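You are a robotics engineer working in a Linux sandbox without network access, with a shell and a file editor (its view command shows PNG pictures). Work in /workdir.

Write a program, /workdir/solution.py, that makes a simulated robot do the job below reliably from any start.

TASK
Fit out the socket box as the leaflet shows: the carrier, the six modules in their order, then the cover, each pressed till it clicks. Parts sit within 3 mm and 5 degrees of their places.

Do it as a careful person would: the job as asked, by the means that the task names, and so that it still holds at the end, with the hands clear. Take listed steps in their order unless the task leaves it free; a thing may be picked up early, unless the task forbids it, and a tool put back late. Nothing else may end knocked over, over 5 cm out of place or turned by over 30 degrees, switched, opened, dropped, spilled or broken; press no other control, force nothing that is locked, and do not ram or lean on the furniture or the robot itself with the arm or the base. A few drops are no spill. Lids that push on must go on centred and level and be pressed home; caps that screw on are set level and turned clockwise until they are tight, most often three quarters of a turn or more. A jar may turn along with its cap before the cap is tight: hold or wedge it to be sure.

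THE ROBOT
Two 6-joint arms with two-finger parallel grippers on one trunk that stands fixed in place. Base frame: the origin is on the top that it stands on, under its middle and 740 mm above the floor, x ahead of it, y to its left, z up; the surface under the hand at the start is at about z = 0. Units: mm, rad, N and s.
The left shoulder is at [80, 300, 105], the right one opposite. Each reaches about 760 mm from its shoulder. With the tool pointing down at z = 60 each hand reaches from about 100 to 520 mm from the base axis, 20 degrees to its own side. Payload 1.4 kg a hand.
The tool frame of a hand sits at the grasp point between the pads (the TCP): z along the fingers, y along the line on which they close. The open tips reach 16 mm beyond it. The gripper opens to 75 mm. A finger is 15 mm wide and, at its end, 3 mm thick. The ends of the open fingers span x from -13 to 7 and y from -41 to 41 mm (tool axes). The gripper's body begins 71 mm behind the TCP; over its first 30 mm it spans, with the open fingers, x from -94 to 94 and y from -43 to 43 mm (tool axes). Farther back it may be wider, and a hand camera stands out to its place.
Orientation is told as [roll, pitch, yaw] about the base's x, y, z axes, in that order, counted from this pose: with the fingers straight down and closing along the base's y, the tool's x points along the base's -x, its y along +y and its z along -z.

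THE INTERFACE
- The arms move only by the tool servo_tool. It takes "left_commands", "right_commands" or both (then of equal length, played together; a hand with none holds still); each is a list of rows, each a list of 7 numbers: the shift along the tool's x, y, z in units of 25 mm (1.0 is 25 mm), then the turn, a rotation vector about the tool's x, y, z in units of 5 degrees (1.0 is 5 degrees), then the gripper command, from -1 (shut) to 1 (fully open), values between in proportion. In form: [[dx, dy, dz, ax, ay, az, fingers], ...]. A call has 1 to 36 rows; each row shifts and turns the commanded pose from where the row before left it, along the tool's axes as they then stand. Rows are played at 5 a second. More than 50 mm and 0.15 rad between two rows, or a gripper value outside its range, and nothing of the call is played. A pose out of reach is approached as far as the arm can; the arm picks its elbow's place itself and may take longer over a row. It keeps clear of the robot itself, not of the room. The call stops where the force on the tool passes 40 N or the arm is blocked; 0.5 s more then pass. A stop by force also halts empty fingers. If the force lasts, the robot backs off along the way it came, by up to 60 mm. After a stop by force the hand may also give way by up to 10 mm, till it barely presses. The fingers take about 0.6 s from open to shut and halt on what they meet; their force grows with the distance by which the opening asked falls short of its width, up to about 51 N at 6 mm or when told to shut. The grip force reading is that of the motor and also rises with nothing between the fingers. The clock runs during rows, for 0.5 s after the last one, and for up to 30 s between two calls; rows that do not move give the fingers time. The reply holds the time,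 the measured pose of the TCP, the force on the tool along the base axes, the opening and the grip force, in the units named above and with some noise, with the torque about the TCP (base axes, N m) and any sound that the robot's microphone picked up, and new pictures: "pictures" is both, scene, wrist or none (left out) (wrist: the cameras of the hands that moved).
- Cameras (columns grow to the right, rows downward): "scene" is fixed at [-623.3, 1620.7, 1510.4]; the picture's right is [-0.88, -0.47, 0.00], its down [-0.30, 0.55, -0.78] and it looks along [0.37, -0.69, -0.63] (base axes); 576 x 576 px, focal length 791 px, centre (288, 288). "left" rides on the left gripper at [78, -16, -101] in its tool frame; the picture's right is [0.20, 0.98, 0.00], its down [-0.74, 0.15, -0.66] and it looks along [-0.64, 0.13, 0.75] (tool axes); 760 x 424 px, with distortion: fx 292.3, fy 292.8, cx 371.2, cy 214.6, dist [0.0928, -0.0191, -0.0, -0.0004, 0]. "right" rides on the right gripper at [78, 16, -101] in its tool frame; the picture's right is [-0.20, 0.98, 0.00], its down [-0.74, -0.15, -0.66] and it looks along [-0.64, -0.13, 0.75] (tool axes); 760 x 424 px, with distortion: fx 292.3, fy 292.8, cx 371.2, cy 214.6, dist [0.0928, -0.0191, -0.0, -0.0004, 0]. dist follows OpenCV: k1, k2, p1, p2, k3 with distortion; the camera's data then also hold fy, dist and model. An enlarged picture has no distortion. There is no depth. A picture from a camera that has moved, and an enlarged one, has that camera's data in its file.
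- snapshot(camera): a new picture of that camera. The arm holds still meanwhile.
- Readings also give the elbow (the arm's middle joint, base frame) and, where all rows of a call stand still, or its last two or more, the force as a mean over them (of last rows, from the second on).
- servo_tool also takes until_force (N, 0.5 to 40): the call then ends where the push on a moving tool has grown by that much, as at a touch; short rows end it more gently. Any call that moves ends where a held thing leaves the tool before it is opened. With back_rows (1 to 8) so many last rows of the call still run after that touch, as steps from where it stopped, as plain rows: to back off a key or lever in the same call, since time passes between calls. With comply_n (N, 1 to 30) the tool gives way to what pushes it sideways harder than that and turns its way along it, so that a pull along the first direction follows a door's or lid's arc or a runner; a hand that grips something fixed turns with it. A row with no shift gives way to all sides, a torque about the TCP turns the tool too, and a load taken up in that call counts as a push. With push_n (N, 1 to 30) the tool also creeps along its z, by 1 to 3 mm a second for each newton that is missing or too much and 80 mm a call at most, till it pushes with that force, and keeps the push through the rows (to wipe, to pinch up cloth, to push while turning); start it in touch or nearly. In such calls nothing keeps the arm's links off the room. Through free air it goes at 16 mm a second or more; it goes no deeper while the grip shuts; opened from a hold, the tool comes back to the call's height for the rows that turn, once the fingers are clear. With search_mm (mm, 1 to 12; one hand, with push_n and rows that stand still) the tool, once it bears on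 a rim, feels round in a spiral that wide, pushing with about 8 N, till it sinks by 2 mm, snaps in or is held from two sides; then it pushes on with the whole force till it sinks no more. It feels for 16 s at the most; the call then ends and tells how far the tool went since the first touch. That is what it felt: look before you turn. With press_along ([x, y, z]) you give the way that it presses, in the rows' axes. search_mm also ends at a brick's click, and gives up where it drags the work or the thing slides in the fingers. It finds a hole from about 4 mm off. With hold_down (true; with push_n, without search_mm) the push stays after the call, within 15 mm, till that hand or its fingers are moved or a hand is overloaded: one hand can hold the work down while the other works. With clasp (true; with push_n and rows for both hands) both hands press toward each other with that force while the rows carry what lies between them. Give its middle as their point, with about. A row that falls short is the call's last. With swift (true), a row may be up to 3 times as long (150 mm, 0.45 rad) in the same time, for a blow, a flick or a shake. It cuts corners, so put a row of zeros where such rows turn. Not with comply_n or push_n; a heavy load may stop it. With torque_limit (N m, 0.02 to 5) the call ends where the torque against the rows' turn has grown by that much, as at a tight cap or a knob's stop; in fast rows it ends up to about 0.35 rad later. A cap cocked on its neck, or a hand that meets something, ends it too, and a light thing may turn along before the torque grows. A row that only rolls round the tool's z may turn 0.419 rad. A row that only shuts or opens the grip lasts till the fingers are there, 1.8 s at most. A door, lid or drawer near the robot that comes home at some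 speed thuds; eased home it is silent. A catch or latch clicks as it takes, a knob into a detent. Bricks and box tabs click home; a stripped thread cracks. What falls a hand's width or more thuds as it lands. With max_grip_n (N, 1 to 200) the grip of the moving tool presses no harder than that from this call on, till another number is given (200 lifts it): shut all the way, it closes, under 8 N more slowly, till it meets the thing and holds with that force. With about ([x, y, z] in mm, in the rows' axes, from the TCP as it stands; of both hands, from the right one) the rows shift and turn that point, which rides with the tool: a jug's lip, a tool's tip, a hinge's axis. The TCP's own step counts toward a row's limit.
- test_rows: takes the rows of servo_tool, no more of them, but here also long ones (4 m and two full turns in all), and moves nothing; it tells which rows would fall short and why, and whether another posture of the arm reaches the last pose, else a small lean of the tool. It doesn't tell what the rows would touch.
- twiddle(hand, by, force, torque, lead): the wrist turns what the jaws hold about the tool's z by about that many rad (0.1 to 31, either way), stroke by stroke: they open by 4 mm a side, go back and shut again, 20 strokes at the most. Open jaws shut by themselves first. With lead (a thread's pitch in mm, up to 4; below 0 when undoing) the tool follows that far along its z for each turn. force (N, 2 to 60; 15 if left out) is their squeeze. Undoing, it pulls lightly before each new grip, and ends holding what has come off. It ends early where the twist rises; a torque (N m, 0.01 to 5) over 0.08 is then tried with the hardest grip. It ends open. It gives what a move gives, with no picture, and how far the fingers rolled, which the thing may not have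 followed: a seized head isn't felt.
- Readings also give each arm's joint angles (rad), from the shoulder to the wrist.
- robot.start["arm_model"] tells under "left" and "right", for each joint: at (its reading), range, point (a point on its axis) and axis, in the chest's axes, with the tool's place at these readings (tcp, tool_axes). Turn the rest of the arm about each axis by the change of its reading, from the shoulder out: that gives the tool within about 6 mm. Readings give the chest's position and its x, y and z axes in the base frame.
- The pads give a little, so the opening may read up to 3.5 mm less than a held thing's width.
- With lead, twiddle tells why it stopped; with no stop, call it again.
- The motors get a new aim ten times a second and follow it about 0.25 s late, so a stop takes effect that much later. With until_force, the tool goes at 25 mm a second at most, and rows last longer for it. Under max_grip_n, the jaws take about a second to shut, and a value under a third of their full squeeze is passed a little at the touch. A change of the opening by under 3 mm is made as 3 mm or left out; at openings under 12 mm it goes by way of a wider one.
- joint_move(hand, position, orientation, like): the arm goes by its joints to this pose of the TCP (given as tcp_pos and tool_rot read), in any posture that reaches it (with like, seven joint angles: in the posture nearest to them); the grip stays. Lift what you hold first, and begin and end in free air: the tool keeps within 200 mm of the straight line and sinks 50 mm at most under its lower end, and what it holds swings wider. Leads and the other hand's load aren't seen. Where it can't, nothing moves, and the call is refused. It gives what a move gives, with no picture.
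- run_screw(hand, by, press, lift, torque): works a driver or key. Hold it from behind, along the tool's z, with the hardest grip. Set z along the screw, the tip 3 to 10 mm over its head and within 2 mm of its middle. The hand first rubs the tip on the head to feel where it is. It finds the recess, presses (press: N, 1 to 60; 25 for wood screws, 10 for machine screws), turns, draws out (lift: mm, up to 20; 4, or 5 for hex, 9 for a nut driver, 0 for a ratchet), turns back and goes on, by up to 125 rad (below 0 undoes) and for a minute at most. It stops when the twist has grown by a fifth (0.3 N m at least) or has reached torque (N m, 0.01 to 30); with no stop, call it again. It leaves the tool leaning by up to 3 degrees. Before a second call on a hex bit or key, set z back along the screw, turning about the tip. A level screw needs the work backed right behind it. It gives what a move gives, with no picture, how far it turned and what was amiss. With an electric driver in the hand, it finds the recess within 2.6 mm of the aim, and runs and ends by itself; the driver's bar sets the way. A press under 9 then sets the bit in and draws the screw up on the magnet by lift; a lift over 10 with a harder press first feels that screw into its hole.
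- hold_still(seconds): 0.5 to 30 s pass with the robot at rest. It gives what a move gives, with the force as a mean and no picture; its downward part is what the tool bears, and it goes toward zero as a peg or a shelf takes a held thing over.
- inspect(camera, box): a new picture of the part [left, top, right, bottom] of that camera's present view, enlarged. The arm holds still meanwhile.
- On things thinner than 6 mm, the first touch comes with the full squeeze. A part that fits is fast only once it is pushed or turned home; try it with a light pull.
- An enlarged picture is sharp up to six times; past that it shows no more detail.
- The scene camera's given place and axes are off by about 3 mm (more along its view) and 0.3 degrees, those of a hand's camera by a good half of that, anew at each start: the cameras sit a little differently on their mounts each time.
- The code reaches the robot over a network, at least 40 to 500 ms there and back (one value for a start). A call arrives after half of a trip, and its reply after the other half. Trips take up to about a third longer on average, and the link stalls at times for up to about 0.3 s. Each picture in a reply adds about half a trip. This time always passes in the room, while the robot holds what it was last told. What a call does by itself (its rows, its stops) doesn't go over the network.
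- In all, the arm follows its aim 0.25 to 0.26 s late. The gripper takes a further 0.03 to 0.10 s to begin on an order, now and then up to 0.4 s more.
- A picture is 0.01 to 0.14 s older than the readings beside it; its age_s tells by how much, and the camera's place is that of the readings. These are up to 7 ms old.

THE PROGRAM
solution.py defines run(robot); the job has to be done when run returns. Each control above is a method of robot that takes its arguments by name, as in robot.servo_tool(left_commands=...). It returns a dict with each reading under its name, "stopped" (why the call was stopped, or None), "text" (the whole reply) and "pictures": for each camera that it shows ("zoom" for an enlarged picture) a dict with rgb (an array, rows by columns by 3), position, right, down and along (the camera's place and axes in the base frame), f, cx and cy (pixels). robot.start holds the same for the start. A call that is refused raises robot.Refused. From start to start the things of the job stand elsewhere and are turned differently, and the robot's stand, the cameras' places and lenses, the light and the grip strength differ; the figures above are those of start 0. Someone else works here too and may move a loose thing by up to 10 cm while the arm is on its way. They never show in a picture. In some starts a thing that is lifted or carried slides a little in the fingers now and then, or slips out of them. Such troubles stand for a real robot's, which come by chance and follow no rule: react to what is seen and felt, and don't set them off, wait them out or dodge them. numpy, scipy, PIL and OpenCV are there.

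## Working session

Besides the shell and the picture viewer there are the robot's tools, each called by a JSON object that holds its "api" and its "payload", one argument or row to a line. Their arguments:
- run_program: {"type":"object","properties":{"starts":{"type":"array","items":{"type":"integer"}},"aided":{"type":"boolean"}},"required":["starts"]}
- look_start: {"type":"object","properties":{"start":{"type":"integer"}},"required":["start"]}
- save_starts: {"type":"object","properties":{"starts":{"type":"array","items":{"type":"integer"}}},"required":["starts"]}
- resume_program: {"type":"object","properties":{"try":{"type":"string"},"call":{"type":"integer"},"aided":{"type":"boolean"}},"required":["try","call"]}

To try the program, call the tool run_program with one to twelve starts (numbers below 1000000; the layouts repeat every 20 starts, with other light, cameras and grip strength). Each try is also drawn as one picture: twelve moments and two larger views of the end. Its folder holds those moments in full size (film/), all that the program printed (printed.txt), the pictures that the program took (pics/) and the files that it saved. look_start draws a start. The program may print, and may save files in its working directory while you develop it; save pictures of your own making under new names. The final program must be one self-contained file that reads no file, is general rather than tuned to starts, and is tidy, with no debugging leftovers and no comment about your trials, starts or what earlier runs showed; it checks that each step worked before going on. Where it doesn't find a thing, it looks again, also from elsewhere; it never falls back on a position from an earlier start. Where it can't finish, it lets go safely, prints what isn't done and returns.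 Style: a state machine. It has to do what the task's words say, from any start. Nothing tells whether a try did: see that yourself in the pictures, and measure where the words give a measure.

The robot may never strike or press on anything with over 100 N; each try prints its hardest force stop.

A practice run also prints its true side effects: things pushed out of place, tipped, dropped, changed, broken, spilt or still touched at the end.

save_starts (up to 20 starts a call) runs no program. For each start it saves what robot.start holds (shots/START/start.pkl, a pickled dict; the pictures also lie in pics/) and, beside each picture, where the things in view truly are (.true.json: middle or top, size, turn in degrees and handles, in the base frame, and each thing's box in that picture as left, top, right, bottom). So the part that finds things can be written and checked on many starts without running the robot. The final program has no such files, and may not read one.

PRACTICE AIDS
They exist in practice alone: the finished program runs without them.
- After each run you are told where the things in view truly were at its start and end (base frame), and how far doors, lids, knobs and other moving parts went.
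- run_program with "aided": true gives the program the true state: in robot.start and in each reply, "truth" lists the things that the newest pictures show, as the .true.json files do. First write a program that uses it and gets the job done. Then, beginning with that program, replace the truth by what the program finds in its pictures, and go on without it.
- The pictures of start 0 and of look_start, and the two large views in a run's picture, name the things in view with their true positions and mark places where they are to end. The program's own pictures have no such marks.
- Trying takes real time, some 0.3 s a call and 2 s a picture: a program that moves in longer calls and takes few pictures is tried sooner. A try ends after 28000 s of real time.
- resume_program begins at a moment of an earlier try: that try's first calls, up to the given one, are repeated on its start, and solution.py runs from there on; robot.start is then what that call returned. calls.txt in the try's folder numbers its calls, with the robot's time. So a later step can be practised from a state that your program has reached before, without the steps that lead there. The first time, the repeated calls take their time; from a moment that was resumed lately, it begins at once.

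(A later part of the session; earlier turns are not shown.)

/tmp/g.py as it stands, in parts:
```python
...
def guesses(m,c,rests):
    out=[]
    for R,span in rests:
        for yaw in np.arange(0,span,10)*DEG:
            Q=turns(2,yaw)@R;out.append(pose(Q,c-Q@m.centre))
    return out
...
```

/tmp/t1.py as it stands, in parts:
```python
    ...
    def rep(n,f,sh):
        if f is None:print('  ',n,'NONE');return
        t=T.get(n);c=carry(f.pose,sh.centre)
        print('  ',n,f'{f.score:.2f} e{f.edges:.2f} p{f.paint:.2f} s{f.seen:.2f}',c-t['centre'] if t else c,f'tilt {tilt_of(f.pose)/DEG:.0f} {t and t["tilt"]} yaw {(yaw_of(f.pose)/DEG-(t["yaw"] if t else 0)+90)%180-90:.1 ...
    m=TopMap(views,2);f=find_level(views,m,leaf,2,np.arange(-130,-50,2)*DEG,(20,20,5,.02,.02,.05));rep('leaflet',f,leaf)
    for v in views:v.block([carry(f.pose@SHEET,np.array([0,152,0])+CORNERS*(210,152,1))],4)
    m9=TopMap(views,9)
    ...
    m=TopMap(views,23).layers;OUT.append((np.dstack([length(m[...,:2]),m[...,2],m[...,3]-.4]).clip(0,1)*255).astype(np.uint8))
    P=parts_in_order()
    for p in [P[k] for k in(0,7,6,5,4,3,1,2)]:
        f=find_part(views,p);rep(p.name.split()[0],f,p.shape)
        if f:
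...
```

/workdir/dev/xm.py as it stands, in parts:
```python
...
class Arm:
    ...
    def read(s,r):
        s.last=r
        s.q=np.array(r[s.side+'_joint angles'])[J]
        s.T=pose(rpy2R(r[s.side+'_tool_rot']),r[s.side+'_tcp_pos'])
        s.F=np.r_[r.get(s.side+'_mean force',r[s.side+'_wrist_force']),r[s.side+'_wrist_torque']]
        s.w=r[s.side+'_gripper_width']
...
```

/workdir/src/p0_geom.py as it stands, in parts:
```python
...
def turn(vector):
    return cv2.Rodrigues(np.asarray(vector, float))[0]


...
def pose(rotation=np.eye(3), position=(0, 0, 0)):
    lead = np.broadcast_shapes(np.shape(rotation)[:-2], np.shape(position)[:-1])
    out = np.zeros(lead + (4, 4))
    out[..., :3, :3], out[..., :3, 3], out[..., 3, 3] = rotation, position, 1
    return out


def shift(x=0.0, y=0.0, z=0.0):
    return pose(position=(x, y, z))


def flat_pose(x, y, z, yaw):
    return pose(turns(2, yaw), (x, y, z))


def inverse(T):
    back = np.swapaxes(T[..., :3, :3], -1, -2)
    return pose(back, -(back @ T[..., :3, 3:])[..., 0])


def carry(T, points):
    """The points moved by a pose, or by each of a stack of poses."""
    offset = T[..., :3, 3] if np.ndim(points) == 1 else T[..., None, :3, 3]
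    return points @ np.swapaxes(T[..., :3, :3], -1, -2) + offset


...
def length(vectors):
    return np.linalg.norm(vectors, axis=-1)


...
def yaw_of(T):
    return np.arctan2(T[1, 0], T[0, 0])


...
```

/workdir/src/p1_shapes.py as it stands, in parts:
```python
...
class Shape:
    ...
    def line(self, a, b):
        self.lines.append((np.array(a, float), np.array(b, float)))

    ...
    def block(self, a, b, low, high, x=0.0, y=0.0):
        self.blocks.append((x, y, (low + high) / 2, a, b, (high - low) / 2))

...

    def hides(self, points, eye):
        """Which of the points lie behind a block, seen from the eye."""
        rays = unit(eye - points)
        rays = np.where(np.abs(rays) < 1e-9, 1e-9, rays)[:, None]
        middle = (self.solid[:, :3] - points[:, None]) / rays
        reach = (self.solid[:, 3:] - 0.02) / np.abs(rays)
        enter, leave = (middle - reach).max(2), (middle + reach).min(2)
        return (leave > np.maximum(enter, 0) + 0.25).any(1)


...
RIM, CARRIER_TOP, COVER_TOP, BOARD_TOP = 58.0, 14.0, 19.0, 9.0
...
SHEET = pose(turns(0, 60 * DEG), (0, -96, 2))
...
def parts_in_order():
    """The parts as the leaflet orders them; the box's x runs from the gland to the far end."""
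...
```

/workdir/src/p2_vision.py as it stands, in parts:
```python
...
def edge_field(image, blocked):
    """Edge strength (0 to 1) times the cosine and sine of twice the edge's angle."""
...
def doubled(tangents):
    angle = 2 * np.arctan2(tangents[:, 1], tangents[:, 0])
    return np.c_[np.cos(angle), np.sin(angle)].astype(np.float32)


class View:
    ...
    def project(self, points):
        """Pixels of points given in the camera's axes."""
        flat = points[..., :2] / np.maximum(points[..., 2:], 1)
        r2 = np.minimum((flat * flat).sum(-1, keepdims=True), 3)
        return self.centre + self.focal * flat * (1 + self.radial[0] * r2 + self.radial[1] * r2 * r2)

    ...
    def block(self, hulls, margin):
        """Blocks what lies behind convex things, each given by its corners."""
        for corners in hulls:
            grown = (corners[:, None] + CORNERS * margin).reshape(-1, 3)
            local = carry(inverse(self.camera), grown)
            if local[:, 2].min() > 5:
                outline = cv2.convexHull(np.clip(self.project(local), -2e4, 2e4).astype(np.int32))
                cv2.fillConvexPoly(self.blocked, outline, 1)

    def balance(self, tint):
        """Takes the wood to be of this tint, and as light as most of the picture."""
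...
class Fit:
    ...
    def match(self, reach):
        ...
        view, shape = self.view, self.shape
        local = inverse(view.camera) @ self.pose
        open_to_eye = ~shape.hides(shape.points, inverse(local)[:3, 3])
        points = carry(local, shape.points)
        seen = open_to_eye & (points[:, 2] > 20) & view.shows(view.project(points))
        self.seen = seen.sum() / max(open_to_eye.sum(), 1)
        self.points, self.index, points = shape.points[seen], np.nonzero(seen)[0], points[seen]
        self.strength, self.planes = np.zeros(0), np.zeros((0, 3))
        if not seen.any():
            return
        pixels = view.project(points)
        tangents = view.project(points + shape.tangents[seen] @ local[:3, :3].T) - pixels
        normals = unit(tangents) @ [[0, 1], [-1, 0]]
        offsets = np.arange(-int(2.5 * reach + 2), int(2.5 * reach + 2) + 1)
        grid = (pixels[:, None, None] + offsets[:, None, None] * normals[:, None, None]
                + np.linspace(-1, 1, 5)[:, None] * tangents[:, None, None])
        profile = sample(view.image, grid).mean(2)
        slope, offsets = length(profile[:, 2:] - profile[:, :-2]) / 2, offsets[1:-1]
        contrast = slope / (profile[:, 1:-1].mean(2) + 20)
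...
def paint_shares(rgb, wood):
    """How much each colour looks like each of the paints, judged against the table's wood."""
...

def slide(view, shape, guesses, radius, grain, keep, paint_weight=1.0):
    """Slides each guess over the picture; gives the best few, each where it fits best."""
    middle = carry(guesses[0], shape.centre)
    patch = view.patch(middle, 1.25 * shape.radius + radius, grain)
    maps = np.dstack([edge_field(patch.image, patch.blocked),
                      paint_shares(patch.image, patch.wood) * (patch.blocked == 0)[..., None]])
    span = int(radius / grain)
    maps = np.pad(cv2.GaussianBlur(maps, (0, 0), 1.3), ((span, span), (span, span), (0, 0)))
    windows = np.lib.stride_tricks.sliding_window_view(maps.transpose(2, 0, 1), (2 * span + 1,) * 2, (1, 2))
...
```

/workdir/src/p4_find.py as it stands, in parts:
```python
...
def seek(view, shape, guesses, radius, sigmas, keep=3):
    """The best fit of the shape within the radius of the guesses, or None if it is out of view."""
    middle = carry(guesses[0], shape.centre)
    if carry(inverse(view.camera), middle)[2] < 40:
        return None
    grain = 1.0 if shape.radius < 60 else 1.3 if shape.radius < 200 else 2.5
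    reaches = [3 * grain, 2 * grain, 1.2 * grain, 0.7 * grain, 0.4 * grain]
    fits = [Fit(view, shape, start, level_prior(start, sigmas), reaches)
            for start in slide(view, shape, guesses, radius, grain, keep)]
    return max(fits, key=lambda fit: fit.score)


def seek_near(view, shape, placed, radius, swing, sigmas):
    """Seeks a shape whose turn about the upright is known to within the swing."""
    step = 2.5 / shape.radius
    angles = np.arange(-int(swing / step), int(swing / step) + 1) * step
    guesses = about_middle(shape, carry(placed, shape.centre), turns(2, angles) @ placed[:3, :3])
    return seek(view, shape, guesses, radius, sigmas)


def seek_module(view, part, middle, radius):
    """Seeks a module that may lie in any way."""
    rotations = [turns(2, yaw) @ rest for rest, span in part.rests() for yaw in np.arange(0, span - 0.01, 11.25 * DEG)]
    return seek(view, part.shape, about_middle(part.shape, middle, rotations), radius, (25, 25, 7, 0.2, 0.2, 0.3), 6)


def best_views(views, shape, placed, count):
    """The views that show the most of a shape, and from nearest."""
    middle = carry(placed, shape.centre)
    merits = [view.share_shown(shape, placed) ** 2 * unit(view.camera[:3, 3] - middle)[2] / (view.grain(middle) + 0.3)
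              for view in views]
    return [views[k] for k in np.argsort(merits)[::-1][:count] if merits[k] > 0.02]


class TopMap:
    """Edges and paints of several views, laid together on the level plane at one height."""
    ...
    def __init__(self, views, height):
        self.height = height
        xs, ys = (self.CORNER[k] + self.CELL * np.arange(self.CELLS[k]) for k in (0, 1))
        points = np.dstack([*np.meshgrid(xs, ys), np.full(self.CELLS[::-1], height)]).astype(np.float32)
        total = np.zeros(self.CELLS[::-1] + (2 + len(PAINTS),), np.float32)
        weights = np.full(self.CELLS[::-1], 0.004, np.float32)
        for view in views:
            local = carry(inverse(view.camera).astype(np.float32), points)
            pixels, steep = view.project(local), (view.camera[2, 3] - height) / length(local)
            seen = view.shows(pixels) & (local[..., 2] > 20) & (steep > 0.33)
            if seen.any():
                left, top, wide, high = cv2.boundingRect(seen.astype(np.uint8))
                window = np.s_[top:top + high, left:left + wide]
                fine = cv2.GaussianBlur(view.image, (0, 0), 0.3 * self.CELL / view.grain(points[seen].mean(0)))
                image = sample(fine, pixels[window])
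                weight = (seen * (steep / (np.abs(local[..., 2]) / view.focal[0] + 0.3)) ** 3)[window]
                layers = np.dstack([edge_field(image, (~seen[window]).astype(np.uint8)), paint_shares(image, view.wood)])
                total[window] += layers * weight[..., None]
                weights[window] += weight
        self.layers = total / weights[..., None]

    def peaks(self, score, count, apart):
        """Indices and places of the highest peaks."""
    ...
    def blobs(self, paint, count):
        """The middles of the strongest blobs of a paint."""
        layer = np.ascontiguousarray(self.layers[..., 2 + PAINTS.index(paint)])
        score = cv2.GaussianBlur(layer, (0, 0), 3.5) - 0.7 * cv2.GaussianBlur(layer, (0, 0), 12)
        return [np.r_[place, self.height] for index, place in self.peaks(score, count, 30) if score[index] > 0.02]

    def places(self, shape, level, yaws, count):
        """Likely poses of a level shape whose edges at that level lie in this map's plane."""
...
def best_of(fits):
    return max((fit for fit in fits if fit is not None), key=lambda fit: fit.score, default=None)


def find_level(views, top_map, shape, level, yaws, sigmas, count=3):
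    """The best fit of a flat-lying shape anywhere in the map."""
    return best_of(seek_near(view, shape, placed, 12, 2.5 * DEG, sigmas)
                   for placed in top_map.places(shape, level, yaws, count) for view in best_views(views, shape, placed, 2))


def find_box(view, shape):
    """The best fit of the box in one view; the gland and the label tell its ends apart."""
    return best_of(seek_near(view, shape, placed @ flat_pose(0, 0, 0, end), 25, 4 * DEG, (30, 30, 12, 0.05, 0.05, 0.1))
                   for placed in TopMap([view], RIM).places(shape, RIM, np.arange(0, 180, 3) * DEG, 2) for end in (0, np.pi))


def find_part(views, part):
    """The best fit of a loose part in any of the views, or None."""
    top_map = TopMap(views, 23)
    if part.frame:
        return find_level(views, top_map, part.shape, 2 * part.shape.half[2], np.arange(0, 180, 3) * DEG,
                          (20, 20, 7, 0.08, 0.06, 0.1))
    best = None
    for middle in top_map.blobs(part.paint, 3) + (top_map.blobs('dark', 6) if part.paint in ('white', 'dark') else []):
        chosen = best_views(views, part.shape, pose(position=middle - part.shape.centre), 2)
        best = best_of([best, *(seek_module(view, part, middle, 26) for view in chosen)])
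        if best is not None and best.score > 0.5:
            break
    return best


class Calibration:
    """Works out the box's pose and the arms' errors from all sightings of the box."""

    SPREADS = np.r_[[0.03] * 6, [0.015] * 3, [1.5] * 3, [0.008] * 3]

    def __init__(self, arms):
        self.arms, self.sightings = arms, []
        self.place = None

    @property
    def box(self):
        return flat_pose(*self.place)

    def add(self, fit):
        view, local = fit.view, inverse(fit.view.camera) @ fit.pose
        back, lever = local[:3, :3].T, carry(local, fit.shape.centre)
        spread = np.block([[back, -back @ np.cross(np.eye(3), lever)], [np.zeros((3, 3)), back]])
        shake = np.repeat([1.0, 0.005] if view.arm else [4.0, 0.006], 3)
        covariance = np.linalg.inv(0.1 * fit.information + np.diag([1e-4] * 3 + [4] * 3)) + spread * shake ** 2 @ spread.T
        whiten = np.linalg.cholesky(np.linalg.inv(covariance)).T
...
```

View /tmp/m.png

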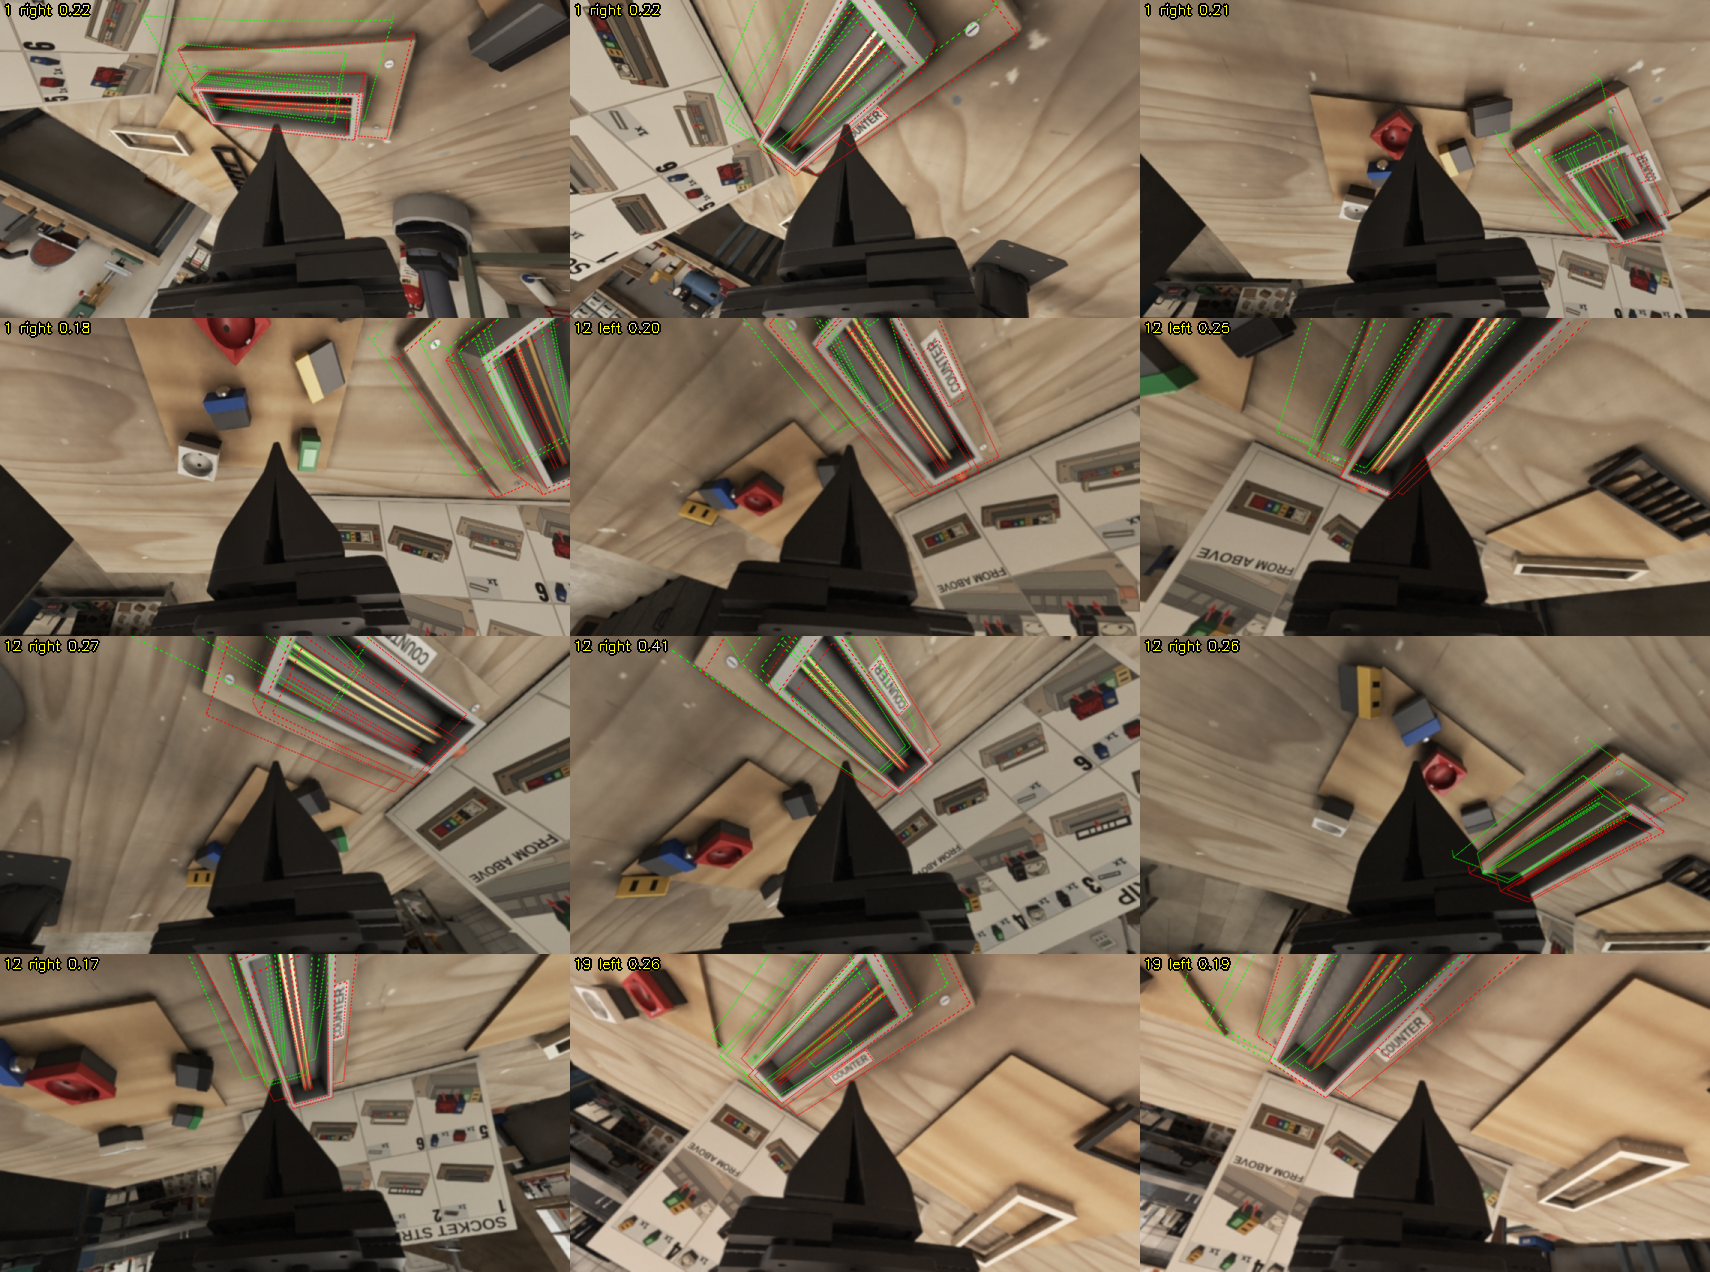

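```bash
cd /workdir/src; python3 - <<'E'
s=open('p2_vision.py').read()
a=s.index('def slide(')
s=s[:a]+'''def slide(view, shape, guesses, radius, grain, keep):
    """Slides each guess over the picture; gives the best few, each where it fits best."""
    middle = carry(guesses[0], shape.centre)
    depth = length(middle - view.camera[:3, 3])
    extent = shape.radius * min(1.8, depth / max(depth - 0.7 * shape.radius, 1))
    patch = view.patch(middle, extent + radius, grain)
    maps = np.dstack([edge_field(patch.image, patch.blocked),
                      paint_shares(patch.image, patch.wood) * (patch.blocked == 0)[..., None]])
    span = int(radius / grain)
    maps = np.pad(cv2.GaussianBlur(maps, (0, 0), 1.3).transpose(2, 0, 1), ((0, 0), (span, span), (span, span)))
    windows = np.lib.stride_tricks.sliding_window_view(maps, (2 * span + 1,) * 2, (1, 2))[..., ::2, ::2]
    thin = slice(None, None, max(1, len(shape.points) // 160))
    points, tangents = shape.points[thin], shape.tangents[thin]

    def shown(model_points, local):
        pixels = patch.project(carry(local, model_points))
        open_to_eye = ~shape.hides(model_points, inverse(local)[:3, 3])
        seen = open_to_eye & ((pixels > 0) & (pixels < patch.size - 1)).all(1)
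        return seen, pixels[seen], max(open_to_eye.sum(), 1)

    found = []
    for guess in guesses:
        local = inverse(patch.camera) @ guess
        seen, pixels, count = shown(points, local)
        angles = doubled(patch.project(carry(local, points[seen] + tangents[seen])) - pixels)
        column, row = pixels.round().astype(int).T
        score = np.einsum('nc,cnij->ij', angles, windows[:2, row, column]) / count
        seen, pixels, count = shown(shape.spot_points, local)
        column, row = pixels.round().astype(int).T
        score += 0.4 * windows[2 + shape.spot_paints[seen], row, column].sum(0) / max(count, 20)
        down, right = (np.array(np.unravel_index(score.argmax(), score.shape)) * 2 - span) / patch.focal
        found.append((score.max(), patch.camera @ pose(turn((-down, right, 0))) @ local))
    found.sort(key=lambda entry: -entry[0])
    return [placed for _, placed in found[:keep]]


'''
s=s.replace('''        if not seen.any():
            return 0.0
        paints''','''        if not seen.any():
            return 0.7
        paints''')
s=s.replace('''        for corners in hulls:
            grown = (corners[:, None] + CORNERS * margin).reshape(-1, 3)
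            local = carry(inverse(self.camera), grown)
            if local[:, 2].min() > 5:
                outline = cv2.convexHull(np.clip(self.project(local), -2e4, 2e4).astype(np.int32))
                cv2.fillConvexPoly(self.blocked, outline, 1)
''','''        for corners in hulls:
            local = carry(inverse(self.camera), corners)
            spread = np.linspace(local[:, None], local, 5).reshape(-1, 3)
            grown = (spread[:, None] + CORNERS * margin).reshape(-1, 3)
            grown = grown[grown[:, 2] > 0.5 * length(grown[:, :2])]
            if len(grown):
                cv2.fillConvexPoly(self.blocked, cv2.convexHull(self.project(grown).astype(np.int32)), 1)
''')
open('p2_vision.py','w').write(s)

s=open('p1_shapes.py').read()
s=s.replace('''    def hides(self, points, eye):''','''    def hulls(self, placed):
        return [carry(placed, block[:3] + CORNERS * block[3:]) for block in self.solid]

    def hides(self, points, eye):''')
open('p1_shapes.py','w').write(s)

s=open('p4_find.py').read()
s=s.replace('''    """The best fit of the shape within the radius of the guesses, or None if it is out of view."""
    middle = carry(guesses[0], shape.centre)
    if carry(inverse(view.camera), middle)[2] < 40:
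        return None
''','''    """Fits of the shape within the radius of the guesses, the best first."""
''')
s=s.replace("    return max(fits, key=lambda fit: fit.score)\n","    return sorted(fits, key=lambda fit: -fit.score)\n")
s=s.replace("    return seek(view, shape, guesses, radius, sigmas)\n","    return seek(view, shape, guesses, radius, sigmas, 3 if swing else 1)[0]\n")
s=s.replace('''        score = cv2.GaussianBlur(layer, (0, 0), 3.5) - 0.7 * cv2.GaussianBlur(layer, (0, 0), 12)
        return [np.r_[place, self.height] for index, place in self.peaks(score, count, 30) if score[index] > 0.02]
''','''        score = (cv2.GaussianBlur(layer, (0, 0), 3.5) - cv2.GaussianBlur(layer, (0, 0), 12)) * self.in_reach
        return [np.r_[place, self.height] for index, place in self.peaks(score, count, 30) if score[index] > 0.02]
''')
s=s.replace('''        total = np.zeros(self.CELLS''','''        self.in_reach = (np.hypot(points[..., 0] - 60, np.abs(points[..., 1]) - 300) < 540) & (points[..., 0] > 105)
        total = np.zeros(self.CELLS''')
a=s.index('def find_box(');b=s.index('class Calibration')
s=s[:a]+'''def find_box(view, shape):
    """The best fit of the box in one view; the gland and the label tell its ends apart."""
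    return best_of(seek_near(view, shape, placed @ flat_pose(0, 0, 0, end), 25, 4 * DEG, (30, 30, 12, 0.05, 0.05, 0.1))
                   for placed in TopMap([view], RIM).places(shape, RIM, np.arange(0, 180, 3) * DEG, 2) for end in (0, np.pi))


def find_leaflet(views, shape):
    """The leaflet's pose: its foot gives the line it stands on, its panels where along that line."""
    top_map = TopMap(views, 2)
    foot = find_level(views, top_map, shape, 2, np.arange(-140, -40, 2) * DEG, (20, 20, 5, 0.02, 0.02, 0.05))
    if foot is None or foot.edges < 0.4:
        return None
    found = flat_pose(*foot.pose[:2, 3], 0, yaw_of(foot.pose))
    fits = []
    for panels in range(-2, 3):
        placed = found @ shift(100.3 * panels)
        own = [seek_near(view, shape, placed, 25, 0, (20, 20, 5, 0.02, 0.02, 0.03))
               for view in best_views(views, shape, found, 5)]
        fits.append((sum(fit.seen * (fit.edges - 0.3) for fit in own), placed))
    return max(fits, key=lambda entry: entry[0])[1]


def find_part(views, part, taken):
    """The likeliest fit of a loose part in the views, away from the places taken; or None."""
    top_map, shape = TopMap(views, 23), part.shape
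    if part.frame:
        return find_level(views, top_map, shape, 2 * shape.half[2], np.arange(0, 180, 3) * DEG, (20, 20, 7, 0.08, 0.06, 0.1))
    best, best_merit = None, 0
    for middle in top_map.blobs(part.paint, 3) + (top_map.blobs('dark', 5) if part.paint == 'white' else []):
        chosen = best_views(views, shape, pose(position=middle - shape.centre), 3)
        for fit in seek_module(chosen[0], part, middle, 28)[:3] if chosen else []:
            others = [seek_near(view, shape, fit.pose, 20, 0, (20, 20, 7, 0.05, 0.05, 0.05)).score for view in chosen[1:]]
            merit = (fit.score + max(others, default=0.3)) / 2
            if merit > best_merit and all(length(carry(fit.pose, shape.centre) - place)  > 24 for place in taken):
                best, best_merit = fit, merit
        if best_merit > 0.56:
            break
    return best


'''.replace("place)  >","place) >")+s[b:]
open('p4_find.py','w').write(s)

s=open('/tmp/t1.py').read()
s=s.replace("m=TopMap(views,2);f=find_level(views,m,leaf,2,np.arange(-130,-50,2)*DEG,(20,20,5,.02,.02,.05));rep('leaflet',f,leaf)","Lf=find_leaflet(views,leaf);print('   leaflet',Lf[:2,3]-T['leaflet']['centre'][:2],yaw_of(Lf)/DEG-T['leaflet']['yaw'],time.time()-t0)")
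s=s.replace("carry(f.pose@SHEET","carry(Lf@SHEET").replace("f=find_part(views,p);","f=find_part(views,p,taken);").replace("    P=parts_in_order()","    P=parts_in_order();taken=[]").replace("        if f:\n","        if f:\n            taken.append(carry(f.pose,p.shape.centre))\n")
open('/tmp/t1.py','w').write(s)
E
cd ..; python3 /tmp/t1.py 1 6 9 > /tmp/o1 2>&1 & cd /workdir; python3 /tmp/t1.py 12 13 19 >/tmp/o2 2>&1; wait; cat /tmp/o1 /tmp/o2 | grep -v -e carrier -e ' cover ' -e red -e green -e blue -e yellow
```

```text
1 scene box 0.63 1.00 1.00 [ -6.54  -3.63 -15.1   -1.02   0.48   0.05] 2.0453054904937744
0.66/0.9 0.68/0.7 0.71/0.7 0.59/0.9 0.73/0.6 0.70/0.8 0.72/0.8 0.76/0.6 0.62/0.6 0.80/0.5 0.73/1.0 0.70/1.0 0.69/0.8 0.73/0.8 0.79/0.7 0.73/1.0 0.48/0.6 0.62/0.7 0.74/0.7
miss [ 2.9  1.7  1.8  3.7  2.5  6.8  5.3  1.7  3.   2.9  2.6  3.8  2.8  3.2  2.7  2.2 15.3  8.3  0.5  4.1] box [ 0.04  1.48 -0.53  0.    0.    0.29] 5.123804330825806
left [ 0.55  0.15 -1.03  0.86 -1.39  3.08  1.09  0.12  0.01] [ 0.18 -0.66 -1.4  -0.59  0.48  0.27]
right [-0.14 -0.43 -0.26  0.13 -1.52  0.51  0.45  0.2   0.57] [-1.69  0.57 -0.16  0.1   0.51 -0.  ]
   leaflet [-1.93 -3.24] -0.03657369315061487 6.89075493812561
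   moduleboard 0.52 e0.52 p1.00 s0.70 [-8.27 -5.32 -1.6 ] tilt 1 0 yaw 0.7 9.1
   coverboard 0.63 e0.63 p1.00 s0.73 [-8.08  0.62  0.91] tilt 1 0 yaw -0.0 10.5
   white 0.65 e0.75 p0.82 s1.00 [-4.24 -5.55 -0.16] tilt 1 0 yaw -88.1 19.4
   black 0.50 e0.50 p0.99 s1.00 [-4.96 -5.62  8.46] tilt 98 106 yaw 36.9 20.3
6 scene box 0.48 1.00 1.00 [-11.17 -10.3   17.02  -1.17   0.61   0.56] 1.96681809425354
0.74/0.9 0.69/0.9 0.72/0.8 0.68/0.8 0.75/0.9 0.72/0.9 0.69/0.6 0.80/0.7 0.74/0.6 0.79/0.8 0.74/0.7 0.74/0.8 0.76/0.6 0.54/0.8 0.60/0.7 0.71/0.7 0.79/0.6 0.65/0.6 0.58/0.7 0.55/0.6
miss [1.  3.2 2.  4.8 2.6 1.8 1.2 1.9 2.3 1.6 2.9 5.7 2.2 7.3 3.  5.9 6.  4.4 7.8 5.1 5.1] box [ 1.4  -6.27  0.18  0.    0.   -0.79] 5.297329425811768
left [-0.41 -0.59  0.02 -0.38 -1.25 -1.13  0.31  0.32  0.98] [ 0.78  0.08  0.37  0.2   0.66 -0.09]
right [-0.56  1.91 -0.3   2.61 -2.41 -2.   -0.74  0.13  0.57] [-0.38  0.71 -1.1   0.56 -0.77 -0.19]
   leaflet [-0.51 -9.57] -1.525024097628986 7.0335471630096436
   moduleboard 0.65 e0.65 p1.00 s0.72 [ -6.14 -11.22   1.03] tilt 0 0 yaw -0.5 9.3
   coverboard 0.59 e0.59 p1.00 s0.68 [-2.16 -4.56 -0.13] tilt 1 0 yaw -1.2 10.8
   white 0.55 e0.71 p0.68 s1.00 [-11.62 -12.96   0.32] tilt 1 0 yaw -0.4 18.9
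   black 0.67 e0.67 p1.00 s1.00 [-12.39 -12.51  -0.2 ] tilt 85 85 yaw -16.2 19.5
9 scene box 0.59 0.78 1.00 [-19.74  19.58 -25.05   2.66   2.58   1.17] 1.9234809875488281
0.49/0.8 0.48/0.8 0.61/0.9 0.56/0.8 0.52/0.6 0.75/0.6 0.80/0.7 0.68/0.9 0.67/0.6 0.76/0.6 0.77/0.9 0.69/0.9 0.69/0.8 0.53/0.3
miss [ 7.5  6.2  4.6  9.7  9.   4.8  4.4  3.   4.7  3.9  1.2  3.5  1.9 11.1] box [-1.87 20.31 -0.43  0.    0.   -1.76] 4.0510759353637695
left [-0.26  0.43 -2.09 -2.91  2.28 -3.45 -0.6  -0.35  0.26] [ 2.54 -1.09 -1.13  0.37  0.93 -0.17]
right [-3.37  1.69 -1.92  1.41  0.84 -1.99  0.17 -0.42 -0.08] [ 0.41 -0.39 -0.46 -0.61  0.52 -0.11]
   leaflet [ 17.13 -15.65] -2.3992149327981593 5.898139238357544
   moduleboard 0.58 e0.58 p1.00 s0.72 [ 24.56 569.04  -1.99] tilt 1 0 yaw -1.3 8.1
   coverboard 0.60 e0.60 p1.00 s0.66 [19.77 -3.25  2.21] tilt 1 0 yaw -2.4 9.6
   white 0.54 e0.67 p0.72 s1.00 [  1.29 -14.04  -0.23] tilt 3 0 yaw -89.8 18.6
   black 0.61 e0.61 p1.00 s1.00 [11.69 -5.11  1.18] tilt 87 85 yaw -14.9 19.3
12 scene box 0.75 1.00 1.00 [  2.02   4.15 -11.06   0.55   1.03  -0.06] 2.1186137199401855
0.77/0.8 0.60/0.8 0.56/0.8 0.67/0.9 0.70/0.7 0.70/0.7 0.35/0.7 0.71/0.7 0.72/0.6 0.68/0.6 0.47/0.8 0.50/0.9 0.56/0.8 0.38/0.8 0.67/0.8 0.57/0.8 0.63/0.7 0.48/0.9 0.52/0.7 0.57/0.6
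miss [1.8 2.4 2.  2.5 2.2 1.8 1.8 3.  2.4 4.  2.7 3.1 9.3 2.1 4.9 6.3 3.2 2.  4.1] box [-2.8  -3.91 -0.61  0.    0.   -0.46] 5.356508255004883
left [-0.84 -0.46  0.3  -0.51  2.92  2.01  0.04  0.09  0.32] [-0.86  0.25  0.17  0.54  0.72  0.13]
right [-0.27  0.13 -0.02  2.26 -1.95  0.99 -0.71  0.63  0.71] [ 3.87  1.44 -1.77 -0.22  0.07 -0.03]
   leaflet [1.19 5.08] -0.9590569390779109 7.501129150390625
   moduleboard 0.58 e0.58 p1.00 s0.70 [ -0.54 -17.25   5.23] tilt 2 0 yaw 89.6 9.7
   coverboard 0.54 e0.54 p1.00 s0.71 [  16.68 -608.13    8.51] tilt 2 0 yaw -6.3 11.1
   white 0.23 e0.33 p0.55 s0.95 [-23.95 -15.6    3.87] tilt 83 22 yaw -4.0 20.1
   black 0.55 e0.55 p1.00 s1.00 [-0.64  5.73 -0.5 ] tilt 86 85 yaw 19.6 21.0
13 scene box 0.20 0.70 1.00 [-64.69  40.58   8.27  -1.49  -0.58 -91.59] 1.9803602695465088
0.68/0.9 0.40/0.8 0.71/0.8 0.73/0.8 0.72/0.8 0.71/0.6 0.66/0.7 0.72/0.7 0.81/0.6 0.63/0.9 0.78/0.9 0.63/0.9 0.70/0.9 0.71/0.8 0.63/0.7 0.34/0.7 0.67/1.0 0.45/0.9 0.65/0.6 0.48/0.7
miss [4.4 2.1 4.6 2.6 3.1 4.2 2.1 3.4 7.5 2.5 2.  2.2 4.7 4.2 6.  3.7 7.1] box [ 4.73  8.08 -0.81  0.    0.   -0.98] 4.99752950668335
left [ 0.09  1.25 -2.12  1.12 -2.34 -2.22  1.03 -0.19 -0.03] [-0.26 -0.33 -0.38  0.27  0.39 -0.13]
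right [-1.   -0.85  0.07  1.67 -2.95 -1.2   0.76  0.41  0.23] [-1.14  0.4  -0.2  -0.55  1.05 -0.11]
   leaflet [-13.41  -1.95] 1.3856364242206638 6.527786731719971
   moduleboard 0.52 e0.52 p1.00 s0.72 [-18.89 -17.83  -1.28] tilt 1 0 yaw -0.6 8.7
   coverboard 0.68 e0.68 p1.00 s0.66 [-2.12 -9.99 -0.04] tilt 2 0 yaw -1.7 10.1
   white 0.50 e0.64 p0.68 s1.00 [-14.35 -19.37  -3.92] tilt 2 0 yaw -1.3 20.0
   black 0.58 e0.58 p0.99 s1.00 [-14.16 -15.12  -3.26] tilt 85 85 yaw -13.2 20.6
19 scene box 0.78 1.00 1.00 [ 4.5   2.85 -6.51  0.63  0.97 -0.42] 1.9635708332061768
0.40/0.9 0.61/0.8 0.65/1.0 0.50/0.9 0.71/0.9 0.63/1.0 0.49/0.9 0.69/0.7 0.64/0.7 0.70/0.6 0.69/0.7 0.70/0.7 0.62/0.9 0.68/0.9 0.40/0.6 0.64/0.9 0.73/0.5 0.69/0.7 0.54/0.5 0.73/0.6
miss [2.5 3.  2.4 1.3 6.  8.3 4.  1.6 5.1 6.  5.3 8.5 4.9 4.4 2.3 4.2 8.2 5.6 4.7] box [ -6.67 -13.05   0.18   0.     0.    -0.55] 5.248120069503784
left [-0.41 -1.33 -0.07 -2.23  2.08 -0.17  0.79  0.22 -0.23] [-1.4   0.6   0.45  0.68  0.08 -0.06]
right [-0.79 -0.69 -0.38 -1.28  2.87  2.38  1.61 -0.39  0.12] [-0.59  1.69 -0.74 -0.36  0.76  0.05]
   leaflet [4.33 2.37] -0.12816352481976878 7.236151218414307
   moduleboard 0.57 e0.57 p1.00 s0.69 [ -2.24 565.61  -2.14] tilt 1 0 yaw 82.0 9.4
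   coverboard 0.64 e0.64 p1.00 s0.69 [ 3.06  3.24 -1.11] tilt 1 0 yaw -0.6 10.8
   white 0.56 e0.72 p0.69 s1.00 [ 1.56  5.66 -6.05] tilt 3 0 yaw 88.7 19.1
   black 0.49 e0.50 p1.00 s1.00 [-1.39  3.45  9.72] tilt 87 87 yaw 18.7 20.1
```

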